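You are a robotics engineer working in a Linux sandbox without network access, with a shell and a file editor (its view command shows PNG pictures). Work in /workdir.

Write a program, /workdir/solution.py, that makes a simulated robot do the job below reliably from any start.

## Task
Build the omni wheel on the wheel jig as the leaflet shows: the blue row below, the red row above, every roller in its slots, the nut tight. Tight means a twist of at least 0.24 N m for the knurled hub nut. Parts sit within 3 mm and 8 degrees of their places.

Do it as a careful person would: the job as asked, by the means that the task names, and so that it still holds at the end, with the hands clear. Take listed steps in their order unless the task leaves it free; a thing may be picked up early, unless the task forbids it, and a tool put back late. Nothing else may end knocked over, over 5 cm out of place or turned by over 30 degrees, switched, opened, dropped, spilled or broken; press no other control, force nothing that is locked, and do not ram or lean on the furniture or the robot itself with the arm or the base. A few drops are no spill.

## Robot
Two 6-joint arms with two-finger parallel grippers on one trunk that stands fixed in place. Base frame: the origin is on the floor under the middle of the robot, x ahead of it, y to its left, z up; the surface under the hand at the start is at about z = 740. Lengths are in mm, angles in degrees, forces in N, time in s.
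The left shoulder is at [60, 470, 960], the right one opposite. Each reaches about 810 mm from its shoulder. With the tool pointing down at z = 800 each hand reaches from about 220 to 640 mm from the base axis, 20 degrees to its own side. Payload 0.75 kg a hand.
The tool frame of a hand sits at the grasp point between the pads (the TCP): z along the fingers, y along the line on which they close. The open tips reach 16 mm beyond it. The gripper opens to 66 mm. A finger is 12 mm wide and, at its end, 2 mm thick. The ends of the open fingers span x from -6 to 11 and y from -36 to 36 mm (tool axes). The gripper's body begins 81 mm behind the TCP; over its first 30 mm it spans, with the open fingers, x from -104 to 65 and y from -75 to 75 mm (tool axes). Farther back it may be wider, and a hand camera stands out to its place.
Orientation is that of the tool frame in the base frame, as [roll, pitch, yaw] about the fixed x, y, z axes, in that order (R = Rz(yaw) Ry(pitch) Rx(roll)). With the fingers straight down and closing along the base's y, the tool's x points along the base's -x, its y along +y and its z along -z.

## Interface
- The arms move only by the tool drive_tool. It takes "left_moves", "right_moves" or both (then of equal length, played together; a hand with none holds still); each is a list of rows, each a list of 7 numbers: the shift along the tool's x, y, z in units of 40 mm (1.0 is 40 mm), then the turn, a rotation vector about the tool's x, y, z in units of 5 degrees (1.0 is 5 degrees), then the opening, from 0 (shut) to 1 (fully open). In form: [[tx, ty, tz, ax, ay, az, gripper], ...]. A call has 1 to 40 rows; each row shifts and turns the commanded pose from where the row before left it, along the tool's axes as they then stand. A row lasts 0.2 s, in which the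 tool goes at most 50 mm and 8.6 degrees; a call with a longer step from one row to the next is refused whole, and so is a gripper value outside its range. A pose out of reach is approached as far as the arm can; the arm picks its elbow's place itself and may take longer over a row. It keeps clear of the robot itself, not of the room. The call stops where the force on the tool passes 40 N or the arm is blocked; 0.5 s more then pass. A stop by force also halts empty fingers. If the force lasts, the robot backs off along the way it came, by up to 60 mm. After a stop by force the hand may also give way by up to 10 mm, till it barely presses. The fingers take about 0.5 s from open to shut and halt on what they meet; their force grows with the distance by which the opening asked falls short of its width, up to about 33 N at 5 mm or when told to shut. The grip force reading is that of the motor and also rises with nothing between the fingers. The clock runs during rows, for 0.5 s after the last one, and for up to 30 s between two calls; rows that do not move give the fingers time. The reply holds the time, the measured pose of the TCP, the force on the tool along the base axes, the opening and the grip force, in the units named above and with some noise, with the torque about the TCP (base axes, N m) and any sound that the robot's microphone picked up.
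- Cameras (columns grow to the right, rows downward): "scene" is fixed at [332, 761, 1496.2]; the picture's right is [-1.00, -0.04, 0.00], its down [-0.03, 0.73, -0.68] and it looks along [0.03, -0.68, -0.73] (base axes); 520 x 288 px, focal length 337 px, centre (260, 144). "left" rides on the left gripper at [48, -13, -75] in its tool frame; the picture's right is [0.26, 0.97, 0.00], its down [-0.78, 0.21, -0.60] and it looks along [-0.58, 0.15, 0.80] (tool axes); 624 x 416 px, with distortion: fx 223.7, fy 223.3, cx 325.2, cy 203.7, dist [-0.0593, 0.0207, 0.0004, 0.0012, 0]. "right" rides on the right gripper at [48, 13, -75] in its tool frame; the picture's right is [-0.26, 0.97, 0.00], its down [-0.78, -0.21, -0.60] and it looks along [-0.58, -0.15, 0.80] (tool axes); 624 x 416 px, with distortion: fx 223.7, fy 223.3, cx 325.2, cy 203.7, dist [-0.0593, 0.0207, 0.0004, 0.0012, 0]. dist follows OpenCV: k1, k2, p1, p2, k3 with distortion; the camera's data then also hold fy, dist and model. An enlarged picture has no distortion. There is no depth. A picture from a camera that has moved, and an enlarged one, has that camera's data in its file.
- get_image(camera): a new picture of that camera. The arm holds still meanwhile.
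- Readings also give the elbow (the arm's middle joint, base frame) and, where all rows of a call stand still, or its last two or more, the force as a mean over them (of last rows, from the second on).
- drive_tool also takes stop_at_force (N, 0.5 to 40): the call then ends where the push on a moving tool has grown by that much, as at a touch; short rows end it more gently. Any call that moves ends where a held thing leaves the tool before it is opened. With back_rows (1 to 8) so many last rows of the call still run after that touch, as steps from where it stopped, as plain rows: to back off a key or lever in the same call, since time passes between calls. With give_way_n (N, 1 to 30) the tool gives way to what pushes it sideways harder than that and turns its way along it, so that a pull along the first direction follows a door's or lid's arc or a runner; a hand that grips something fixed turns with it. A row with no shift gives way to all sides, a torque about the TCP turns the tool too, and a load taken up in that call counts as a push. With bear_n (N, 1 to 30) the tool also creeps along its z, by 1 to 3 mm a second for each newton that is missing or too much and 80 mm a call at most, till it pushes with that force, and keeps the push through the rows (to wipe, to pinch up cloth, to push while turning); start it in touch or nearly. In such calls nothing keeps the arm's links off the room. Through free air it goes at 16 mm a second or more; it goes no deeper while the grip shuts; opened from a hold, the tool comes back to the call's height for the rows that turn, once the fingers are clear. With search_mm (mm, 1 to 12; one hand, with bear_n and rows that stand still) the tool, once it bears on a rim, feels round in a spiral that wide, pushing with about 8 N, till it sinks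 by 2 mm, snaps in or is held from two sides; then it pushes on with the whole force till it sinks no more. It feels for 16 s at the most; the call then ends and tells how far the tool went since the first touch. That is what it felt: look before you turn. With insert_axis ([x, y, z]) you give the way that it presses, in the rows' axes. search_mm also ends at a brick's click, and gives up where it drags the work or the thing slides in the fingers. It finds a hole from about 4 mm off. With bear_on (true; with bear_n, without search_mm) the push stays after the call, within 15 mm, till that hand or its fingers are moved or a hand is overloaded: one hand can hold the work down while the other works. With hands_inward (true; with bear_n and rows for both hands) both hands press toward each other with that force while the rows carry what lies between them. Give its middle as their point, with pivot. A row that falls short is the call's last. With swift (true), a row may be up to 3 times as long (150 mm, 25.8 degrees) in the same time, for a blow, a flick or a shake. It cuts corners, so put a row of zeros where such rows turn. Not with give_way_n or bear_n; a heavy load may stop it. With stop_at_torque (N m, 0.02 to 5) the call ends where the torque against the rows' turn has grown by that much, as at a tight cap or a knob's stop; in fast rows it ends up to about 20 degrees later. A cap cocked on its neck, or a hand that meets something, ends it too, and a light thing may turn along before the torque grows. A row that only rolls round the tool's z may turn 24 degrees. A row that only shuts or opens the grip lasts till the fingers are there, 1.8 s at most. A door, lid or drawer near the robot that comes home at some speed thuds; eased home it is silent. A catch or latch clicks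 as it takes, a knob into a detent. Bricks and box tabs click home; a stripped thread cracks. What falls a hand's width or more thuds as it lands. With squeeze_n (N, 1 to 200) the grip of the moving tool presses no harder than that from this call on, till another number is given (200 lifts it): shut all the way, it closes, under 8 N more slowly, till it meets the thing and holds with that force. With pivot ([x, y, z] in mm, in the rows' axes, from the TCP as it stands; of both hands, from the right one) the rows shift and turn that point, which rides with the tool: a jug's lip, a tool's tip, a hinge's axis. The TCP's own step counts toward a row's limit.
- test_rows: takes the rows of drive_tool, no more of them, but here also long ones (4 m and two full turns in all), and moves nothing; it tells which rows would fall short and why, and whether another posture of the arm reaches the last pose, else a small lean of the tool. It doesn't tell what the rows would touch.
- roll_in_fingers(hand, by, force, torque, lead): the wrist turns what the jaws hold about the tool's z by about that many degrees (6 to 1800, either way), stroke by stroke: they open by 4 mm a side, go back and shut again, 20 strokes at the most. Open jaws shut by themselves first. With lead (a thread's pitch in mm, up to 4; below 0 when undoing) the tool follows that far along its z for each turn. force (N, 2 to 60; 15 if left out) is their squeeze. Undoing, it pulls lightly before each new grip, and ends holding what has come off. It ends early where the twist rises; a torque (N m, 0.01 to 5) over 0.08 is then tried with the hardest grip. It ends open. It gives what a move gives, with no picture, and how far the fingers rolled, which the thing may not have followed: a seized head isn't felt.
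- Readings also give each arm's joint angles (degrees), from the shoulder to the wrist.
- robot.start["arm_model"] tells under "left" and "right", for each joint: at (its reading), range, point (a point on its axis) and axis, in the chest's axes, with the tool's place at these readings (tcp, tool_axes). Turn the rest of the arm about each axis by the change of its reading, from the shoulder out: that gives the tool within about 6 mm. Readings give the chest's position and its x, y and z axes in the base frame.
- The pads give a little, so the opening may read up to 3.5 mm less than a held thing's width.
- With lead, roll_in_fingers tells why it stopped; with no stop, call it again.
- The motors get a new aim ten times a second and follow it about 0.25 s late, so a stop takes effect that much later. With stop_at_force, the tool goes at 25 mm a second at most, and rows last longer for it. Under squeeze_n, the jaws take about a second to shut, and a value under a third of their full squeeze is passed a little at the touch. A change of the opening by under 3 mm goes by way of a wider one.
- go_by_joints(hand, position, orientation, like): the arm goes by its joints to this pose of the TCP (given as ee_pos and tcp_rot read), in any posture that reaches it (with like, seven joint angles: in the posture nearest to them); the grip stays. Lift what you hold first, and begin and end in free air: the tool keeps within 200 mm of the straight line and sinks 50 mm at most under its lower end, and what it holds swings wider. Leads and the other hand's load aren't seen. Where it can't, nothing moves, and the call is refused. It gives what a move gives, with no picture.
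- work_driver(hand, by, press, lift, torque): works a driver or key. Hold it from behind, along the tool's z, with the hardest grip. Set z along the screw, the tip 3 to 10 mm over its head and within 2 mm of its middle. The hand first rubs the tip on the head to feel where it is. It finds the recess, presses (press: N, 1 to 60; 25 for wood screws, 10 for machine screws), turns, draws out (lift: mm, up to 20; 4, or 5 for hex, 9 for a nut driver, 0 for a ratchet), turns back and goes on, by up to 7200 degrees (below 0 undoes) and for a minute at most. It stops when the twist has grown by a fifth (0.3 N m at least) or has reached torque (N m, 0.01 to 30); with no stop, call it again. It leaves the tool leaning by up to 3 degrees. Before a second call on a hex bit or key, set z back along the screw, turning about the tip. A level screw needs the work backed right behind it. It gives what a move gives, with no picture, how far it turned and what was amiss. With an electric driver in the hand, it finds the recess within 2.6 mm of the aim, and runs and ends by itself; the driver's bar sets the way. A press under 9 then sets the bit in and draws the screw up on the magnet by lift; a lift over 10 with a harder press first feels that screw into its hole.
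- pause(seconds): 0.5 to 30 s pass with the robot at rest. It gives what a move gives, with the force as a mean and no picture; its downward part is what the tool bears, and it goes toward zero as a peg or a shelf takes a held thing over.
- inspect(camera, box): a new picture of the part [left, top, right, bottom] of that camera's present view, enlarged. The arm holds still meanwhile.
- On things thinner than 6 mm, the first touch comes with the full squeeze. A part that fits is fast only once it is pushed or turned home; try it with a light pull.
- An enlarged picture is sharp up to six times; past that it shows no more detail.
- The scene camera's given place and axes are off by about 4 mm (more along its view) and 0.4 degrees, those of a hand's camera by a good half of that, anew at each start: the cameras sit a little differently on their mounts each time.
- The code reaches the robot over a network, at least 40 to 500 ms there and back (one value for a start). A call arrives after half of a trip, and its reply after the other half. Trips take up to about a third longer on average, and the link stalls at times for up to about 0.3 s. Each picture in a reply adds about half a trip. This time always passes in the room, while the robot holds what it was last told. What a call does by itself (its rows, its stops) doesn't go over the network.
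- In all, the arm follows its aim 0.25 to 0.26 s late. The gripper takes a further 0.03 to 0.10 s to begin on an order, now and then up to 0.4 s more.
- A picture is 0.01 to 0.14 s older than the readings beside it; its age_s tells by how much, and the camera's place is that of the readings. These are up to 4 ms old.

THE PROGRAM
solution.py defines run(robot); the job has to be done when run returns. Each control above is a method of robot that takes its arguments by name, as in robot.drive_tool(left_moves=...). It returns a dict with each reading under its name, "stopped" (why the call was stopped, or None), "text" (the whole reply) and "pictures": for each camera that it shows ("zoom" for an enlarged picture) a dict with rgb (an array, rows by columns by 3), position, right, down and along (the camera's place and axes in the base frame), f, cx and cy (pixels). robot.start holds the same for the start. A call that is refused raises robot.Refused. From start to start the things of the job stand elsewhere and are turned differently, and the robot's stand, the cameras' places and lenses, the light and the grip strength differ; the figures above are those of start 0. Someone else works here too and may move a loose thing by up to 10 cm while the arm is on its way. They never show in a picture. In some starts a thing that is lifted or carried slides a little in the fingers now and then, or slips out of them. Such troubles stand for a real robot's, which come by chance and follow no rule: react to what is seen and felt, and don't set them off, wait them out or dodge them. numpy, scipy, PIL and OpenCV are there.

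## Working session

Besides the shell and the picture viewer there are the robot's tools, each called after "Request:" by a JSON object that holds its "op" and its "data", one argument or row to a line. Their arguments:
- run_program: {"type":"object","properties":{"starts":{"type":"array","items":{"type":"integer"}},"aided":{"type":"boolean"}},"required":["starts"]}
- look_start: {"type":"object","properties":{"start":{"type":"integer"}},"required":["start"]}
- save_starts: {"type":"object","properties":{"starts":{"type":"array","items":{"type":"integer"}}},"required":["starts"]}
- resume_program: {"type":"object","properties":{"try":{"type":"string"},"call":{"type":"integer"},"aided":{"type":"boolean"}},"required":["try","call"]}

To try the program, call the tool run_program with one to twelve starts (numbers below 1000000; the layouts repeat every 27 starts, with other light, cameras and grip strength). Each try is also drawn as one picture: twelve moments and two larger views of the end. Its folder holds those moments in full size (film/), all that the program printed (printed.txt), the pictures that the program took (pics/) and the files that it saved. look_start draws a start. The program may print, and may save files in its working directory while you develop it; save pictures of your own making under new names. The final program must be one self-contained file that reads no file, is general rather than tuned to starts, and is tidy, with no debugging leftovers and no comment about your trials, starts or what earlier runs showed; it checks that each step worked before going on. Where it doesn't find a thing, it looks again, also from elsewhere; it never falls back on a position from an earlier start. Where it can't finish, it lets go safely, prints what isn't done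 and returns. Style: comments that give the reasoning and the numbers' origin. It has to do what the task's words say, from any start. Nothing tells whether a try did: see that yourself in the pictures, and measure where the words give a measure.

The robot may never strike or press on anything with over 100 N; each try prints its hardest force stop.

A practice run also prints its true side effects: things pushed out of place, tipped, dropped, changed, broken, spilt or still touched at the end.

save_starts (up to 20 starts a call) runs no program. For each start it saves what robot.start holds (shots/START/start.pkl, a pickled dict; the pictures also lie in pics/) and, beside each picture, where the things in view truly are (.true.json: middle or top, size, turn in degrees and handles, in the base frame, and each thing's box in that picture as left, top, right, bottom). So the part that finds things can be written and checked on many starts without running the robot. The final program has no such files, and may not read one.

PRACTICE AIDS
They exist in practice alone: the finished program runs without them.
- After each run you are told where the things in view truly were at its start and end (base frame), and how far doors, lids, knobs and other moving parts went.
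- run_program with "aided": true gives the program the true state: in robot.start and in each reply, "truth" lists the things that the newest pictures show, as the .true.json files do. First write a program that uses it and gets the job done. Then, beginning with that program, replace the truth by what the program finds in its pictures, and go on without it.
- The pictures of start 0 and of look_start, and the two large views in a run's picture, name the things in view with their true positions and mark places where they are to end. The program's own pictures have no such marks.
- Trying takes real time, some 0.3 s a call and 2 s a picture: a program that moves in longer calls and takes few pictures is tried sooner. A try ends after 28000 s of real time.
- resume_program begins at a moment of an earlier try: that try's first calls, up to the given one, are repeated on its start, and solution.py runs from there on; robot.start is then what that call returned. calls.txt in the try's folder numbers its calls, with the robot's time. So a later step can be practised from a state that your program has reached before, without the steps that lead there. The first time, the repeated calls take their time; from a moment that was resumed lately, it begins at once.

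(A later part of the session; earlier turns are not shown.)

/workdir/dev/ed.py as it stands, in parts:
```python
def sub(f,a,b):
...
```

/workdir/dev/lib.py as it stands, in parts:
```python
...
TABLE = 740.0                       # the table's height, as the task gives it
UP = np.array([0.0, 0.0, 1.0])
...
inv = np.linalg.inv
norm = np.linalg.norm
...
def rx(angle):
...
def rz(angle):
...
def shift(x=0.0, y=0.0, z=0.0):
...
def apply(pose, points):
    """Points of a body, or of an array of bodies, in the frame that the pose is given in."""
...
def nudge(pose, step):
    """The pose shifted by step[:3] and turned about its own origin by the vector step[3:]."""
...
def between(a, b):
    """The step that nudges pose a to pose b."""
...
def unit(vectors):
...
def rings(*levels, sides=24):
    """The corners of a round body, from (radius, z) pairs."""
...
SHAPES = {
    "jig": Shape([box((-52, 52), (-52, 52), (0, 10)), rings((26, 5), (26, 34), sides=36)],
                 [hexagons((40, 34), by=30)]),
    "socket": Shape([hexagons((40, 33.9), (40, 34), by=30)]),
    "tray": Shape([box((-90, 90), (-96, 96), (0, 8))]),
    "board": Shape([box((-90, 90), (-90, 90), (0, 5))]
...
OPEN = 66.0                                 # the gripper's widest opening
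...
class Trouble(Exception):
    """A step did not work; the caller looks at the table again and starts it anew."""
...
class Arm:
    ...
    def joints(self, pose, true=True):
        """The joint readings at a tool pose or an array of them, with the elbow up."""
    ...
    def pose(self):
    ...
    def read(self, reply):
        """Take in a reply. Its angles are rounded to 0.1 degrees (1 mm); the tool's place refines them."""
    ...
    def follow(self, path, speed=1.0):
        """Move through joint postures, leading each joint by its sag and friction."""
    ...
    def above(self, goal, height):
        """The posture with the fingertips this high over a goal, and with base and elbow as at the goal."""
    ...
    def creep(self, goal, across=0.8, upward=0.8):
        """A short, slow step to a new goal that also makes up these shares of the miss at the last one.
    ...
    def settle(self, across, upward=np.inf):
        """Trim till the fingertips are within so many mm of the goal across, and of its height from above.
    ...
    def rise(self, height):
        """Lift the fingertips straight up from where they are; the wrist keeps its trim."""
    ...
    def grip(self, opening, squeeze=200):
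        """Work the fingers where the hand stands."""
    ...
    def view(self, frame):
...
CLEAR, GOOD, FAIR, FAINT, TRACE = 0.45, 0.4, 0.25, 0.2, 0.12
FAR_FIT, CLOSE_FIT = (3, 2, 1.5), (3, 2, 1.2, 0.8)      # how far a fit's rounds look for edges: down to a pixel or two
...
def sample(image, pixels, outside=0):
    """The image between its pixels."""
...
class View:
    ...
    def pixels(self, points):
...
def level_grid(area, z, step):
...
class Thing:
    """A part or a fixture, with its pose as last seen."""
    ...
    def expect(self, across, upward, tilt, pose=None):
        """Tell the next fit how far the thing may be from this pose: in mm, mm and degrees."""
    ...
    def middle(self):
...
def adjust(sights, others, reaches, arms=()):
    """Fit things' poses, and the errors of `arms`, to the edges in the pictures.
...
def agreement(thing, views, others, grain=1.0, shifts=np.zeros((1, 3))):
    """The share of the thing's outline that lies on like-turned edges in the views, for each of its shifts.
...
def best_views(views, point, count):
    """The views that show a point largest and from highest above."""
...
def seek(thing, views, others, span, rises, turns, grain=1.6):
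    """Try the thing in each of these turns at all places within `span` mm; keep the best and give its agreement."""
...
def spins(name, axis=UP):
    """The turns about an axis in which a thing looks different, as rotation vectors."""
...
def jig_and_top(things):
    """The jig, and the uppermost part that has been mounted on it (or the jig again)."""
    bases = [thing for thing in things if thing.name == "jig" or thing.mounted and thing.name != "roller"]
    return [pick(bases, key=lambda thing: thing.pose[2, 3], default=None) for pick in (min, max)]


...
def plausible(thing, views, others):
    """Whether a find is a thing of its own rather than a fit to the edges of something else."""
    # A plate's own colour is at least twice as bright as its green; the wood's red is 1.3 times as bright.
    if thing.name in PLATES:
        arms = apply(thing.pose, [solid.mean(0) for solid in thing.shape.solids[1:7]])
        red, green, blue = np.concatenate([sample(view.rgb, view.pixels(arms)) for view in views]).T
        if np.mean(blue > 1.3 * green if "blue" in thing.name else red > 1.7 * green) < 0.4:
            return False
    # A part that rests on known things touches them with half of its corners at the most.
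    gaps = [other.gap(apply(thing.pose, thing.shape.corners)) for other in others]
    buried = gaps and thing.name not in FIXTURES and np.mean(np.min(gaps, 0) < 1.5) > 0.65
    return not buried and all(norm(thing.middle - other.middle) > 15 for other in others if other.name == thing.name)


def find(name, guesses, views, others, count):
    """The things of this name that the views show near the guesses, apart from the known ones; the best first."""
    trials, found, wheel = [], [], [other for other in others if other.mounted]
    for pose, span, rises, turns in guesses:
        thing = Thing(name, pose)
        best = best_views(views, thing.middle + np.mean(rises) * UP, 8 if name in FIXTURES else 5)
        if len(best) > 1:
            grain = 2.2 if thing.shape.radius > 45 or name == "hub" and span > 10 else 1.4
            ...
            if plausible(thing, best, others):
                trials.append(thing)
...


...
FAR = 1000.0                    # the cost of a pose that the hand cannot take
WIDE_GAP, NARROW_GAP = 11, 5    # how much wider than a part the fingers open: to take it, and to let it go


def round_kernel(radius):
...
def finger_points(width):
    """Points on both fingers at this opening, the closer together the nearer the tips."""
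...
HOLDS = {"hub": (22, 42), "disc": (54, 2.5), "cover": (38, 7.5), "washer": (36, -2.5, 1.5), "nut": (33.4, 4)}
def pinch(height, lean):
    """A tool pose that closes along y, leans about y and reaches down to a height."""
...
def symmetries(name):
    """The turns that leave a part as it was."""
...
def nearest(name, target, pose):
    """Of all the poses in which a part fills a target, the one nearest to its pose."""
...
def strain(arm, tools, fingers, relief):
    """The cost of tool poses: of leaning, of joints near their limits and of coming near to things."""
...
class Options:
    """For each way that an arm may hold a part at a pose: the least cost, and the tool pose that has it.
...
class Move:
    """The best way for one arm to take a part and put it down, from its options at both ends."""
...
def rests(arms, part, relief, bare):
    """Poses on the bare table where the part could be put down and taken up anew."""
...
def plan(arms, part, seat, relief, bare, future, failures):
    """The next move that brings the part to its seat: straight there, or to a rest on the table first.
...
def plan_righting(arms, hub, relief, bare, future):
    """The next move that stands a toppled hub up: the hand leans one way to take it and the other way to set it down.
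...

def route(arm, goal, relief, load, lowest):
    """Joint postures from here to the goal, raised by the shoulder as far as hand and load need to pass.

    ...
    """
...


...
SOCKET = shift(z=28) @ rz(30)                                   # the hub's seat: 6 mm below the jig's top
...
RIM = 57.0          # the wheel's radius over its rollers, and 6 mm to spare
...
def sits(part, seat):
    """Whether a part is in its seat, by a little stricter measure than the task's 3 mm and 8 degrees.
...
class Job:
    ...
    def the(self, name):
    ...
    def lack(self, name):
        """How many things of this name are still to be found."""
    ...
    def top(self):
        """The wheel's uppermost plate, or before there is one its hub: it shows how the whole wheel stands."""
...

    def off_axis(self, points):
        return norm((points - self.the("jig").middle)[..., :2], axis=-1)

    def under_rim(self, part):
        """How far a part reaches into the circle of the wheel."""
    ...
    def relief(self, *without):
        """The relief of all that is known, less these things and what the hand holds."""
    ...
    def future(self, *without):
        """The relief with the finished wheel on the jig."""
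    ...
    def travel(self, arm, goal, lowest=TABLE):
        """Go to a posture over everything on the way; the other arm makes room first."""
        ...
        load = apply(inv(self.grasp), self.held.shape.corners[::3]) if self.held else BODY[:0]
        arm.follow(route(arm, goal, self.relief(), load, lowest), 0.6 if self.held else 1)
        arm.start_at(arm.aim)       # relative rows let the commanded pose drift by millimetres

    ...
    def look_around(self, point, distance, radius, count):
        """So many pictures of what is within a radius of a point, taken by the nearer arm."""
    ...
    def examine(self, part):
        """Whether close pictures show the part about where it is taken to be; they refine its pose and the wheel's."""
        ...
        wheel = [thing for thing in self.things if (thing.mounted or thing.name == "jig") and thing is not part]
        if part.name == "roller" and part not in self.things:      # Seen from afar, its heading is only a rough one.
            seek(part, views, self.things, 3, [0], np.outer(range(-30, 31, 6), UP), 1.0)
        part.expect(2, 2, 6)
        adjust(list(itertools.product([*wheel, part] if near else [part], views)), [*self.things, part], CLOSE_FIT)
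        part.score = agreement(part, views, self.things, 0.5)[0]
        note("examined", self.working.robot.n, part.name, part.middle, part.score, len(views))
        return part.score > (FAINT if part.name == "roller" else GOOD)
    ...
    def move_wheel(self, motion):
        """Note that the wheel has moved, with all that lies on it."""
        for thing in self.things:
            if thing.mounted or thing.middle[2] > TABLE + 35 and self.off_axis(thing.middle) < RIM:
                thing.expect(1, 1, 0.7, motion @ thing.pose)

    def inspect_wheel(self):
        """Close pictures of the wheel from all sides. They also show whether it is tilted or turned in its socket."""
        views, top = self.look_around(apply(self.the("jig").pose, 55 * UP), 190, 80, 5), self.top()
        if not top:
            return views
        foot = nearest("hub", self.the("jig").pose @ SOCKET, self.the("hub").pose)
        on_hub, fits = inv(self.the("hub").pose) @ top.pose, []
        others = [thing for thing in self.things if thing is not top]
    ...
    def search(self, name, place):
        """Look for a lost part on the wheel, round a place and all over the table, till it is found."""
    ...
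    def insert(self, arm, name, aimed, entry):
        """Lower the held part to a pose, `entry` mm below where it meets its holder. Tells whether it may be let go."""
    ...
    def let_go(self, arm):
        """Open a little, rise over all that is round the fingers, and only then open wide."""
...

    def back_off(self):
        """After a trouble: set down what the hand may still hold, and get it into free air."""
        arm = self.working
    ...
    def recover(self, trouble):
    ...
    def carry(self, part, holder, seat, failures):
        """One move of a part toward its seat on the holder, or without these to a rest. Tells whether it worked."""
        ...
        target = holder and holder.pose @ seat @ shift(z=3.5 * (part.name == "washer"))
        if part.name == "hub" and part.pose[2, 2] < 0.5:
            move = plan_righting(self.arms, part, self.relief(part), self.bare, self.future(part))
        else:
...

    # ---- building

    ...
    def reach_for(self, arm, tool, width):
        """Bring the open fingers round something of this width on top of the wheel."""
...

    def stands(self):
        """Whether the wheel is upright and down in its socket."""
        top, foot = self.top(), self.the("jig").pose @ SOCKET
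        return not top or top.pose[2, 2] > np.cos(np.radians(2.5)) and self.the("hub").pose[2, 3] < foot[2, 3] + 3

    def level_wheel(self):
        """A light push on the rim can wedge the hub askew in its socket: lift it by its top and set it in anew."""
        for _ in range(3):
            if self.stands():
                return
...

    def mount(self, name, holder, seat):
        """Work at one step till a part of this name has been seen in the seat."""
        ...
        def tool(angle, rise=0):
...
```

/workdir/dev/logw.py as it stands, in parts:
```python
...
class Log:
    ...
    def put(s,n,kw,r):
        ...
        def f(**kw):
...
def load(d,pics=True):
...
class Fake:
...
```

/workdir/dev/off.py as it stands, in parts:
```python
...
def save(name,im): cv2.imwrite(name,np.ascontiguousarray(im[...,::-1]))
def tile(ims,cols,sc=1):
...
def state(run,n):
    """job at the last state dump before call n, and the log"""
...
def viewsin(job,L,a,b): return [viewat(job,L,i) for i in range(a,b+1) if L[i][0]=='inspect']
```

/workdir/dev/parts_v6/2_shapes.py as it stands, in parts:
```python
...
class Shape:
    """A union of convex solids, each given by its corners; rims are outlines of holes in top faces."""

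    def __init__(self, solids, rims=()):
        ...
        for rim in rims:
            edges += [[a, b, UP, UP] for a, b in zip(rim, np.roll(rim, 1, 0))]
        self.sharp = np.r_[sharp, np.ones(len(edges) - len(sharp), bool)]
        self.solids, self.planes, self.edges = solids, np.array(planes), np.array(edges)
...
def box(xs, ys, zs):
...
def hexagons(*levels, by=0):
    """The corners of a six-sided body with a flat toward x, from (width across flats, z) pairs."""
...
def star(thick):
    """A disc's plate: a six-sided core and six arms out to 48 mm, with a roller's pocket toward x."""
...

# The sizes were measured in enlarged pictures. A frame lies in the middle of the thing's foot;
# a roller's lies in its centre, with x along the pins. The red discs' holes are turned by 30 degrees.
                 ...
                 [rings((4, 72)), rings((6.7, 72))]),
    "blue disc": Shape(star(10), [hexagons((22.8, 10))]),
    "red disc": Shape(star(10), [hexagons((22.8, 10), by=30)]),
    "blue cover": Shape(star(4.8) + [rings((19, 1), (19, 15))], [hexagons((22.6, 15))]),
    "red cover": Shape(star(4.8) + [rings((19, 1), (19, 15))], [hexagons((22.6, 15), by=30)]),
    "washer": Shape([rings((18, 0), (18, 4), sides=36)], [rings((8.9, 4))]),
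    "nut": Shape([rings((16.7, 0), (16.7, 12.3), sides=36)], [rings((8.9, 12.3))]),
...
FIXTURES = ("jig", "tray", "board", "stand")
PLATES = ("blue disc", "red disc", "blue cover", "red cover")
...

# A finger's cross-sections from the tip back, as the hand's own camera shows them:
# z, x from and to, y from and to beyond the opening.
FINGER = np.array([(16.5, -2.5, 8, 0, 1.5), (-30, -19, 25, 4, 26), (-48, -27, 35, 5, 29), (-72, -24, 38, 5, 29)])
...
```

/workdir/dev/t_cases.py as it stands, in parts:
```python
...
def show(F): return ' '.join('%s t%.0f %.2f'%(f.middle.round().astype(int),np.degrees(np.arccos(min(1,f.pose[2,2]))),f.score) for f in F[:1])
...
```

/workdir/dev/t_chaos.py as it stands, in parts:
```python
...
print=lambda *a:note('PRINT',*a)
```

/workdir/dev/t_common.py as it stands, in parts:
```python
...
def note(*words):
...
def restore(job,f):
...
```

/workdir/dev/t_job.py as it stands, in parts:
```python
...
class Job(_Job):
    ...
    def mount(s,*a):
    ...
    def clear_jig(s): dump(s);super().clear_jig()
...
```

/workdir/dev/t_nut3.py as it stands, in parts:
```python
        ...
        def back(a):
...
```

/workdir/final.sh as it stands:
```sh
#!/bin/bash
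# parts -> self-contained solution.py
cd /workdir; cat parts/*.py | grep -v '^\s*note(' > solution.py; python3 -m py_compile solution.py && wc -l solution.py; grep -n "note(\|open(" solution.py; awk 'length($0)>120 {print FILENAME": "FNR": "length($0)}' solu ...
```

```bash
cd /workdir && cat > /tmp/t4.py <<'E'
import sys,re;sys.path.insert(0,'/workdir/dev')
from off import *
def warmth(t,V):
    P=apply(t.pose,rings((13,t.shape.corners[:,2].max()),sides=12));c=np.concatenate([sample(v.rgb,v.pixels(P)) for v in V])+8.;return np.median(c[:,0]/c[:,2]),np.median(c[:,0]/c[:,1])
out={'nut':[],'washer':[]}
for d in sorted(glob.glob('/workdir/runs/027_start*')+glob.glob('/workdir/runs/030_start*')+glob.glob('/workdir/runs/024_start*')):
    run=d.split('/')[-1];N=open(d+'/notes.txt').read();F=sorted(glob.glob(d+'/state*.pkl'));job,L=state(run,int(F[0][-8:-4]));V=viewsin(job,L,0,108)[:48]
    for n in out:
        if not job.lack(n): t=job.the(n);out[n].append(warmth(t,best_views(V,t.middle,5)))
    for m in re.finditer(r'examined (\d+) (nut|washer) \[(.*)\] (\S+) 3\n   sits',N):
        t=Thing(m[2],shift(*np.array(m[3].split(),float)-SHAPES[m[2]].middle));out[m[2]].append(warmth(t,viewsin(job,L,int(m[1])-12,int(m[1]))[-3:]))
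for n in out: print(n,len(out[n]),np.percentile(out[n],[0,5,50,95,100],axis=0).T)
job,L=state('030_start16',1295);print(warmth(Thing('nut',shift(507.9,194.9,826.3)),viewsin(job,L,1285,1295)))
job,L=state('030_start9',330);N=open('/workdir/runs/030_start9/notes.txt').read();n=int(re.search(r'examined (\d+) blue disc',N)[1]);job,L=state('030_start9',n+1);V=viewsin(job,L,n-12,n)[-3:];t=job.the('blue disc')
g=level_grid((20,56,-30,30),10,.12);save('/tmp/m1.png',tile([sample(v.rgb,v.pixels(apply(t.pose,g))) for v in V],3))
E
rm -f /tmp/m1.png; OMP_NUM_THREADS=1 python3 /tmp/t4.py
```

```text
nut 85 [[0.84 0.87 0.98 1.12 2.29]
 [0.92 0.92 0.98 1.04 1.14]]
washer 59 [[1.   2.   2.39 2.7  2.85]
 [1.   1.11 1.19 1.26 1.28]]
(np.float64(2.2717391304347827), np.float64(1.1494047619047618))
```

View /tmp/m1.png

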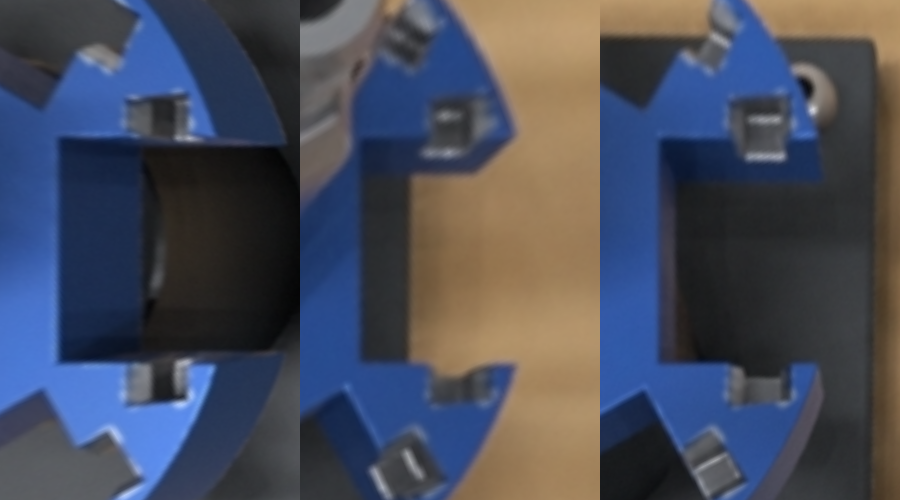

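```bash
cd /workdir && python3 - <<'E'
exec(open('dev/ed.py').read())
S='parts/2_shapes.py'
sub(S,'rims are outlines of holes in top faces."""','rims are outlines of holes in level faces."""')
sub(S,'''            edges += [[a, b, UP, UP] for a, b in zip(rim, np.roll(rim, 1, 0))]
''','''            normal = UP if rim[0, 2] else -UP
            edges += [[a, b, normal, normal] for a, b in zip(rim, np.roll(rim, 1, 0))]
''')
sub(S,'''# The sizes were measured''','''def bore(width, height, by=0):
    """The two rims of a six-sided hole."""
    return [hexagons((width, z), by=by) for z in (height, 0)]


# The sizes were measured''')
sub(S,'''    "blue disc": Shape(star(10), [hexagons((22.8, 10))]),
    "red disc": Shape(star(10), [hexagons((22.8, 10), by=30)]),
    "blue cover": Shape(star(4.8) + [rings((19, 1), (19, 15))], [hexagons((22.6, 15))]),
    "red cover": Shape(star(4.8) + [rings((19, 1), (19, 15))], [hexagons((22.6, 15), by=30)]),
''','''    "blue disc": Shape(star(10), bore(22.8, 10)),
    "red disc": Shape(star(10), bore(22.8, 10, by=30)),
    "blue cover": Shape(star(4.8) + [rings((19, 1), (19, 15))], bore(22.6, 15)),
    "red cover": Shape(star(4.8) + [rings((19, 1), (19, 15))], bore(22.6, 15, by=30)),
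    # What shows only on a plate's upper side: the ends of a disc's slots, and a cover's boss.
    "slots": Shape([apply(rz(60 * k), box((35, 43), (18.6 * side, 18.7 * side), (9.9, 10)))
                    for k in range(6) for side in (-1, 1)]),
    "boss": Shape([rings((19, 4.8), (19, 15))]),
''')
sub(S,'''
# A finger's cross-sections''','''# The turns that put a plate upside down and leave its star where it was.
OVER = {name: shift(z=10 if "disc" in name else 4.8) @ rx(180) for name in PLATES}

# A finger's cross-sections''')

sub(V,'''    # A plate's own colour is at least twice as bright as its green; the wood's red is 1.3 times as bright.
    if thing.name in PLATES:
        arms = apply(thing.pose, [solid.mean(0) for solid in thing.shape.solids[1:7]])
        red, green, blue = np.concatenate([sample(view.rgb, view.pixels(arms)) for view in views]).T
        if np.mean(blue > 1.3 * green if "blue" in thing.name else red > 1.7 * green) < 0.4:
            return False
''','''    def colours(points):
        return np.concatenate([sample(view.rgb, view.pixels(apply(thing.pose, points))) for view in views]).T

    # A plate's own colour is at least twice as bright as its green; the wood's red is 1.3 times as bright.
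    if thing.name in PLATES:
        red, green, blue = colours([solid.mean(0) for solid in thing.shape.solids[1:7]])
        if np.mean(blue > 1.3 * green if "blue" in thing.name else red > 1.7 * green) < 0.4:
            return False
    # Boss, washer and nut are rings of nearly one size. Brass has over twice as much red as blue; steel is grey.
    elif thing.name in ("washer", "nut"):
        red, green, blue = colours(rings((13, 2 * thing.shape.middle[2]), sides=12))
        if np.mean((blue > 1.5 * green) | (red > 1.7 * (blue if thing.name == "nut" else green))) > 0.6:
            return False
''')
sub(V,'''def find(name, guesses''','''def upside_down(plate, views):
    """Whether close pictures lack what the upper side of the plate would show."""
    return agreement(Thing("slots" if "disc" in plate.name else "boss", plate.pose), views, (), 0.8)[0] < TRACE


def find(name, guesses''')

sub(P,'''def route(arm, goal''','''def retreat(tool, distance):
    """The pose of a leaning hand that has drawn back at the same height."""
    return shift(*-distance * unit(tool[:2, 2])) @ tool


def plan_overturning(arms, plate, relief, bare, future):
    """The move that stands an upside-down plate on its rim, 20 degrees past upright, to sink onto its other side.

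    It is taken across its core, with as much lean as the pockets leave room for.
    """
    over = OVER[plate.name]
    ways = [(over @ rz(90) @ pinch(over[2, 3] - 7.3, lean), HOLDS["disc"][0], 0) for lean in (-42, -36, 36, 42)]
    picks, moves = [Options(arm, plate.name, ways, plate.pose, relief, WIDE_GAP) for arm in arms], []
    for pick, spot, angle in itertools.product(picks, rests(arms, plate, future, bare)[::3], range(0, 360, 15)):
        standing = spot @ rz(angle) @ shift(y=-48) @ rx(70) @ shift(y=48)
        moves.append(Move(pick, Options(pick.arm, plate.name, ways, standing, future, WIDE_GAP)))
        moves[-1].cost += strain(pick.arm, retreat(moves[-1].place, RETREAT)[None], finger_points(OPEN), future)[0]
        moves[-1].cost += FAR * (abs(moves[-1].place[2, 1]) > 0.1)      # it would lie on the lower finger
    return min(moves, key=lambda move: move.cost)


def route(arm, goal''')
sub(P,'''WIDE_GAP, NARROW_GAP = 11, 5    # how much wider than a part the fingers open: to take it, and to let it go
''','''WIDE_GAP, NARROW_GAP = 11, 5    # how much wider than a part the fingers open: to take it, and to let it go
RETREAT = 70                    # how far the fingers draw back till a plate that leans on them has slid off
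''')

sub(V,'''    return [pick(bases, key=lambda thing: thing.pose[2, 3], default=None) for pick in (min, max)]
''','''    return [pick(bases, key=lambda thing: (thing.mounted, thing.pose[2, 3]), default=None) for pick in (min, max)]
''')
sub(J,"0.6 if self.held else 1)","1 if arm.opening else 0.6)      # slower with a load")
sub(J,'''        if part.name == "roller" and part not in self.things:      # Seen from afar, its heading is only a rough one.
            seek(part, views, self.things, 3, [0], np.outer(range(-30, 31, 6), UP), 1.0)
''','''        new = part not in self.things       # Seen from afar, a lying part's heading is only a rough one.
        if new and part.name == "roller":
            seek(part, views, self.things, 3, [0], np.outer(range(-30, 31, 6), UP), 1.0)
        elif new and part.name == "hub" and part.pose[2, 2] < 0.5:
            seek(part, views, self.things, 16, (-3, 0, 3), np.outer(range(0, 360, 5), UP))
''')
sub(J,'''        part.score = agreement(part, views, self.things, 0.5)[0]
''','''        if new and part.name in PLATES and upside_down(part, views):
            part.expect(2, 2, 6, part.pose @ OVER[part.name])
            adjust([(part, view) for view in views], self.things, CLOSE_FIT)
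        part.score = agreement(part, views, self.things, 0.5)[0]
''')
sub(J,'''        for thing in self.things:
            if thing.mounted or thing.middle[2] > TABLE + 35 and self.off_axis(thing.middle) < RIM:
''','''        foot = self.the("hub").pose[:3, 3]
        for thing in self.things:
            if thing.mounted or thing.middle[2] > foot[2] + 12 and norm((thing.middle - foot)[:2]) < RIM:
''')
sub(J,'''        views, top = self.look_around(apply(self.the("jig").pose, 55 * UP), 190, 80, 5), self.top()
        if not top:
            return views
        foot = nearest("hub", self.the("jig").pose @ SOCKET, self.the("hub").pose)
''','''        top, foot = self.top(), self.the("jig").pose @ SOCKET
        if top:
            foot = self.socket() if self.off_axis(top.middle) < RIM else self.the("hub").pose     # it may stand aside
        views = self.look_around(apply(foot, 27 * UP), 190, 80, 5)
        if not top:
            return views
''')
sub(J,'''    def off_axis(self, points):
''','''    def socket(self):
        """The hub's seat in the jig, turned as nearly like the hub as its six sides allow."""
        return nearest("hub", self.the("jig").pose @ SOCKET, self.the("hub").pose)

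    def off_axis(self, points):
''')
sub(J,'''    def back_off(self):
''','''    def tip_over(self, arm, tool):
        """Stand the held plate on its rim, leaning on the fingers, and let it down by drawing them back."""
        self.travel(arm, arm.joints(shift(z=55) @ tool))
        arm.follow([arm.joints(shift(z=rise) @ tool) for rise in (35, 18, 2)], 0.3)
        self.held.pose, self.held = retreat(tool, 30) @ inv(self.grasp), None
        arm.grip(OPEN)
        arm.follow([arm.joints(retreat(tool, distance)) for distance in np.linspace(0, RETREAT, 5)[1:]], 0.2)
        arm.follow([arm.joints(shift(z=rise) @ retreat(tool, RETREAT)) for rise in (30, 60)], 0.6)

    def back_off(self):
''')
s=open(J).read();a=s.index('        if part.name == "hub" and part.pose[2, 2] < 0.5:\n            move = plan_righting');b=s.index('    # ---- building')
s=s[:a]+'''        room, upset = (self.relief(part), self.bare, self.future(part)), part.name in PLATES and part.pose[2, 2] < 0
        if upset:
            move = plan_overturning(self.arms, part, *room)
        elif part.name == "hub" and part.pose[2, 2] < 0.5:
            move = plan_righting(self.arms, part, *room)
        else:
            move = plan(self.arms, part, target, *room, failures)
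        note("== plan", move.arm.robot.n, part.name, part.middle, move.arm.side, move.cost, move.width, move.target is target, np.degrees(np.arccos(-0.99999 * np.array([move.pick[2, 2], move.place[2, 2]]))))
        if move.cost >= FAR and self.examine(part):
            if holder and failures > 3:
                raise Trouble(f"no hand can get at the {part.name}")
            if holder and failures and self.top() and part.middle[2] < TABLE + 40 and self.under_rim(part) > -60:
                self.free(part)
            return False
        try:
            if move.cost >= FAR:
                raise Trouble(f"the {part.name} is not where it was")
            self.pick(part, move)
            if upset:
                self.tip_over(move.arm, move.place)
                raise Trouble(f"the {part.name} had to be turned over")
            self.put(move.arm, move.target, holder if move.target is target else None)
            if move.target is target:
                part.pose = part.pose @ shift(z=-3.5 * (part.name == "washer"))
                if not (self.examine(part) and sits(part, holder.pose @ seat)):
                    raise Trouble(f"the {part.name} is not in its seat")
            return True
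        except Trouble as trouble:
            if self.held:
                part.pose = move.arm.pose @ inv(self.grasp)
            place = part.middle
            self.recover(trouble)
            self.things.remove(part)
            if self.off_axis(place) < 130 <= self.off_axis(part.middle):       # it has been set down elsewhere
                self.inspect_wheel()
            self.search(part.name, part.middle)
            return False

'''+s[b:]
a=s.index('    def stands(self):');b=s.index('    def mount(self')
s=s[:a]+'''    def shift_wheel(self, targets):
        """Lift the wheel by its top, and set it down with its hub at the easiest of these poses."""
        hub, wheel = self.the("hub"), [thing for thing in self.things if thing.mounted]
        nuts = [thing for thing in wheel if thing.name == "nut"]
        width, height = (33.4, (inv(hub.pose) @ nuts[0].pose)[2, 3] + 4) if nuts else (16, 65)    # the nut or the stud
        ways = np.concatenate([symmetries("nut") @ pinch(height, lean) for lean in range(-54, 55, 6)])
        start, fingers, choices = hub.pose, finger_points(width + WIDE_GAP), []
        for arm, target in itertools.product(self.arms, targets):
            self.move_wheel(target @ inv(start))
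            costs = (strain(arm, start @ ways, fingers, self.relief(*wheel))
                     + strain(arm, target @ ways, fingers, self.relief(hub, *nuts)))
            choices.append((costs.min(), arm, ways[costs.argmin()], target))
            self.move_wheel(start @ inv(target))
        cost, arm, self.grasp, target = min(choices, key=lambda choice: choice[0])
        note("== level", self.working.robot.n, between(target, start), cost)
        try:
            if cost >= FAR:
                raise Trouble("no hand can get at the hub")
            self.reach_for(arm, start @ self.grasp, width)
            arm.creep(start @ self.grasp)
            arm.settle(1, 1.2)
            arm.grip(0)
            if abs(arm.width - width) > 4:
                raise Trouble("the fingers missed the hub")
            near = norm(between(start, target)[:3]) < RIM
            steps = np.outer(np.linspace(0.2, 1, 5), between(start, shift(z=8) @ (target if near else start)))
            arm.follow([arm.joints(nudge(start, step) @ self.grasp) for step in steps], 0.3)
            self.move_wheel(target @ inv(start))
            if not near:        # The wheel hangs 65 mm below the fingertips.
                arm.rise(50)
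                self.travel(arm, arm.above(target @ self.grasp, 60), TABLE + 140)
            arm.follow([arm.above(target @ self.grasp, rise) for rise in (35, 22)], 0.3)
            self.insert(arm, "hub", target, 6)
            self.let_go(arm)
        except Trouble as trouble:
            self.recover(trouble)
        self.inspect_wheel()

    def stands(self):
        """Whether the wheel is upright and down in its socket, where its flange has 2 mm of play."""
        if not self.top():
            return True
        miss = between(self.socket(), self.the("hub").pose)
        return self.top().pose[2, 2] > np.cos(np.radians(2.5)) and norm(miss[:2]) < RIM and miss[2] < 3

    def level_wheel(self):
        """A light push on the rim can wedge the hub askew in its socket: lift it and set it in anew."""
        for _ in range(3):
            if not self.stands():
                self.shift_wheel([self.socket()])

    def free(self, part):
        """Fetch a part from under the wheel or from close behind it. The wheel stands on the table meanwhile."""
        socket = self.socket()
        spots = rests(self.arms, self.top(), self.future(), self.bare)[::3]
        self.shift_wheel([shift(*(spot - socket)[:3, 3]) @ socket for spot in spots])
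        self.carry(part, None, None, 0)
        self.clear_jig()
        self.level_wheel()

'''+s[b:]
s=s.replace('"""Whether the wheel is upright and down in its socket, where its flange has 2 mm of play."""','"""Whether the wheel is upright and down in its socket."""')
open(J,'w').write(s)
E
./final.sh; ./build.sh "dev/t_common.py dev/t_job.py"; cat > /tmp/t5.py <<'E'
import sys,re;sys.path.insert(0,'/workdir/dev')
from off import *
up={'disc':[],'cover':[]}
for d in sorted(glob.glob('/workdir/runs/02[79]_start*')+glob.glob('/workdir/runs/030_start*')):
    run=d.split('/')[-1];N=open(d+'/notes.txt').read();F=sorted(glob.glob(d+'/state*.pkl'));L=load(d,[-1]);k=0
    for m in re.finditer(r'examined (\d+) (\w+ (disc|cover)) \[(.*)\] (\S+) 3\n(found|   sits)',N):
        n=int(m[1]);f=[f for f in F if int(f[-8:-4])>=n]
        if not f: continue
        job=Job(Fake(None));restore(job,f[0]);P=np.array(m[4].split(),float);V=viewsin(job,L,n-12,n)[-3:]
        others=[t for t in job.things if t.name!=m[2] and (t.name in FIXTURES)]
        if not job.lack(m[2]) and norm(job.the(m[2]).middle-P)<1.5: t=job.the(m[2])
        else:
            t=Thing(m[2],shift(*P-SHAPES[m[2]].middle));seek(t,V,(),3,[0],spins(m[2]),2)
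            for tilt in (24,12,6): seek(t,V,(),3,(-2,0,2),box((-tilt,0,tilt),(-tilt,0,tilt),(-4,0,4)),2)
            t.expect(2,2,6);adjust([(t,v) for v in V],(),CLOSE_FIT)
            if agreement(t,V,(),.5)[0]<.35: continue
        a=agreement(Thing('slots' if m[3]=='disc' else 'boss',t.pose),V,(),.8)[0]
        if a<.3:
            k+=1
            if k<4:
                s=agreement(Thing('slots',t.pose@shift(z=-5.2)),V,(),.8)[0];u=Thing(t.name,t.pose@OVER[t.name]);u.expect(2,2,6);adjust([(u,v) for v in V],(),CLOSE_FIT)
                print(run,n,m[2],P,m[5],m[6],'face %.2f slots %.2f flipped fit %.2f'%(a,s,agreement(u,V,(),.5)[0]),u.middle)
        else: up[m[3]].append(a)
for k in up: print(k,len(up[k]),np.percentile(up[k],[0,10,50,100]))
E
OMP_NUM_THREADS=1 timeout 550 python3 /tmp/t5.py
```

```text
2083 solution.py
027_start19 341 blue disc [506.9 149.2 783.7] 0.64    sits face 0.28 slots -0.10 flipped fit 0.55 [506.94 149.14 783.69]
027_start39 645 blue cover [519.1  48.7 795.9] 0.65    sits face 0.27 slots -0.04 flipped fit 0.62 [519.14  48.65 785.6 ]
029_start0 414 blue cover [511.4  48.6 790.8] 0.50 found face 0.10 slots 0.44 flipped fit 0.49 [511.49  48.62 780.56]
029_start0 460 blue cover [511.6  48.6 790.9] 0.46 found face 0.02 slots 0.33 flipped fit 0.41 [511.6   48.62 780.67]
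029_start0 504 blue cover [512.   49.8 790.6] 0.44 found face -0.03 slots 0.40 flipped fit 0.39 [512.04  49.75 780.45]
029_start1 424 red cover [511.6 140.  791.3] 0.55 found face 0.07 slots 0.44 flipped fit 0.43 [511.62 140.03 781.05]
029_start1 465 red cover [511.3 140.3 791. ] 0.52 found face 0.06 slots 0.48 flipped fit 0.41 [511.35 140.29 780.81]
029_start1 505 red cover [511.2 140.6 791.2] 0.52 found face 0.08 slots 0.49 flipped fit 0.44 [511.34 140.67 780.82]
029_start13 343 red cover [508.7  41.6 790.8] 0.49 found face 0.02 slots 0.39 flipped fit 0.40 [508.72  41.67 780.63]
029_start13 392 red cover [509.4  42.3 790.6] 0.54 found face -0.00 slots 0.42 flipped fit 0.41 [509.38  42.25 780.41]
029_start15 326 red cover [509.4 149.1 791.1] 0.47 found face 0.09 slots 0.42 flipped fit 0.43 [509.46 149.12 780.86]
029_start15 378 red cover [509.6 150.5 791. ] 0.57 found face 0.11 slots 0.51 flipped fit 0.51 [509.56 150.51 780.84]
029_start15 420 red cover [509.6 150.2 791.1] 0.48 found face 0.11 slots 0.42 flipped fit 0.42 [509.56 150.17 780.9 ]
029_start16 329 red cover [508.9 194.6 790.8] 0.52 found face 0.15 slots 0.38 flipped fit 0.40 [508.92 194.65 780.65]
029_start16 374 red cover [509.2 194.3 791.1] 0.52 found face 0.09 slots 0.46 flipped fit 0.51 [509.18 194.22 780.94]
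029_start16 470 blue cover [508.4 194.1 790.8] 0.47 found face 0.09 slots 0.27 flipped fit 0.39 [508.51 194.09 780.59]
029_start3 405 red cover [515.4  43.1 791. ] 0.55 found face 0.02 slots 0.38 flipped fit 0.42 [515.42  43.16 780.79]
029_start3 446 red cover [515.4  42.8 791. ] 0.55 found face -0.02 slots 0.44 flipped fit 0.41 [515.45  42.83 780.83]
029_start5 407 red cover [506.7 -50.6 791. ] 0.44 found face 0.08 slots 0.42 flipped fit 0.37 [506.65 -50.55 780.68]
029_start5 453 red cover [506.9 -50.2 790.8] 0.45 found face 0.08 slots 0.31 flipped fit 0.37 [506.82 -50.25 780.86]
029_start9 597 red disc [527.8 147.5 742.1] 0.45 found face -0.03 slots 0.01 flipped fit 0.36 [527.88 147.05 745.49]
030_start17 923 blue cover [654.8 226.7 762.1] 0.54 found face 0.08 slots -0.06 flipped fit 0.80 [651.26 227.47 753.75]
030_start17 980 blue cover [654.6 226.9 764.2] 0.60 found face 0.05 slots -0.06 flipped fit 0.74 [651.27 227.72 754.58]
030_start17 1039 blue cover [654.4 226.7 764.1] 0.60 found face 0.06 slots -0.05 flipped fit 0.77 [651.11 227.58 754.5 ]
030_start3 1144 red cover [566.2 190.1 771.4] 0.58 found face 0.09 slots -0.06 flipped fit 0.74 [566.21 190.08 761.22]
030_start3 1205 red cover [565.  188.9 771.4] 0.60 found face 0.08 slots -0.06 flipped fit 0.74 [564.94 188.86 761.32]
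030_start3 1263 red cover [565.  188.9 771.3] 0.62 found face 0.08 slots -0.07 flipped fit 0.79 [564.97 188.92 761.13]
disc 70 [0.32 0.39 0.46 0.54]
cover 61 [0.31 0.35 0.59 0.7 ]
```

```bash
cd /workdir && ls && wc -l parts/*.py && cat build.sh final.sh && ls dev
```

```text
__pycache__
build.sh
dev
final.sh
mont.py
parts
pics
runs
shots
solution.py
start0
    84 parts/1_geometry.py
   131 parts/2_shapes.py
   278 parts/3_arm.py
   536 parts/4_vision.py
   327 parts/5_plan.py
   746 parts/6_job.py
  2102 total
#!/bin/bash
# build.sh [extra file] : parts -> dev/lib.py ; parts (+extra) -> solution.py
cd /workdir; cat parts/*.py > dev/lib.py; cat parts/*.py $1 > solution.py
#!/bin/bash
# parts -> self-contained solution.py
cd /workdir; cat parts/*.py | grep -v '^\s*note(' > solution.py; python3 -m py_compile solution.py && wc -l solution.py; grep -n "note(\|open(" solution.py; awk 'length($0)>120 {print FILENAME": "FNR": "length($0)}' solution.py
__pycache__
aq.py
base0.py
base1.py
cal1.py
cal2.py
cal3.py
cal_1.pkl
cal_10.pkl
cal_2.pkl
cal_all.pkl
cases.py
cases_029.pkl
cfg.json
chaos.json
chaosstat.py
dims.py
ed.py
fine.pkl
found0.pkl
found1.pkl
found14.pkl
found2.pkl
found3.pkl
found4.pkl
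found5.pkl
found8.pkl
hubcase.py
lib.py
logw.py
mid.py
off.py
parts_v1
parts_v2
parts_v3
parts_v4
parts_v5
parts_v6
rel.py
relstat.py
rough.pkl
show.py
stats.py
t_body.py
t_cases.py
t_chaos.py
t_common.py
t_drops.py
t_dry.py
t_find.py
t_iw.py
t_job.py
t_lag.py
t_lean.py
t_nut.py
t_nut2.py
t_nut3.py
t_plan.py
t_reach.py
t_stand.py
t_stuck.py
t_survey.py
t_wf.py
vis0.py
```

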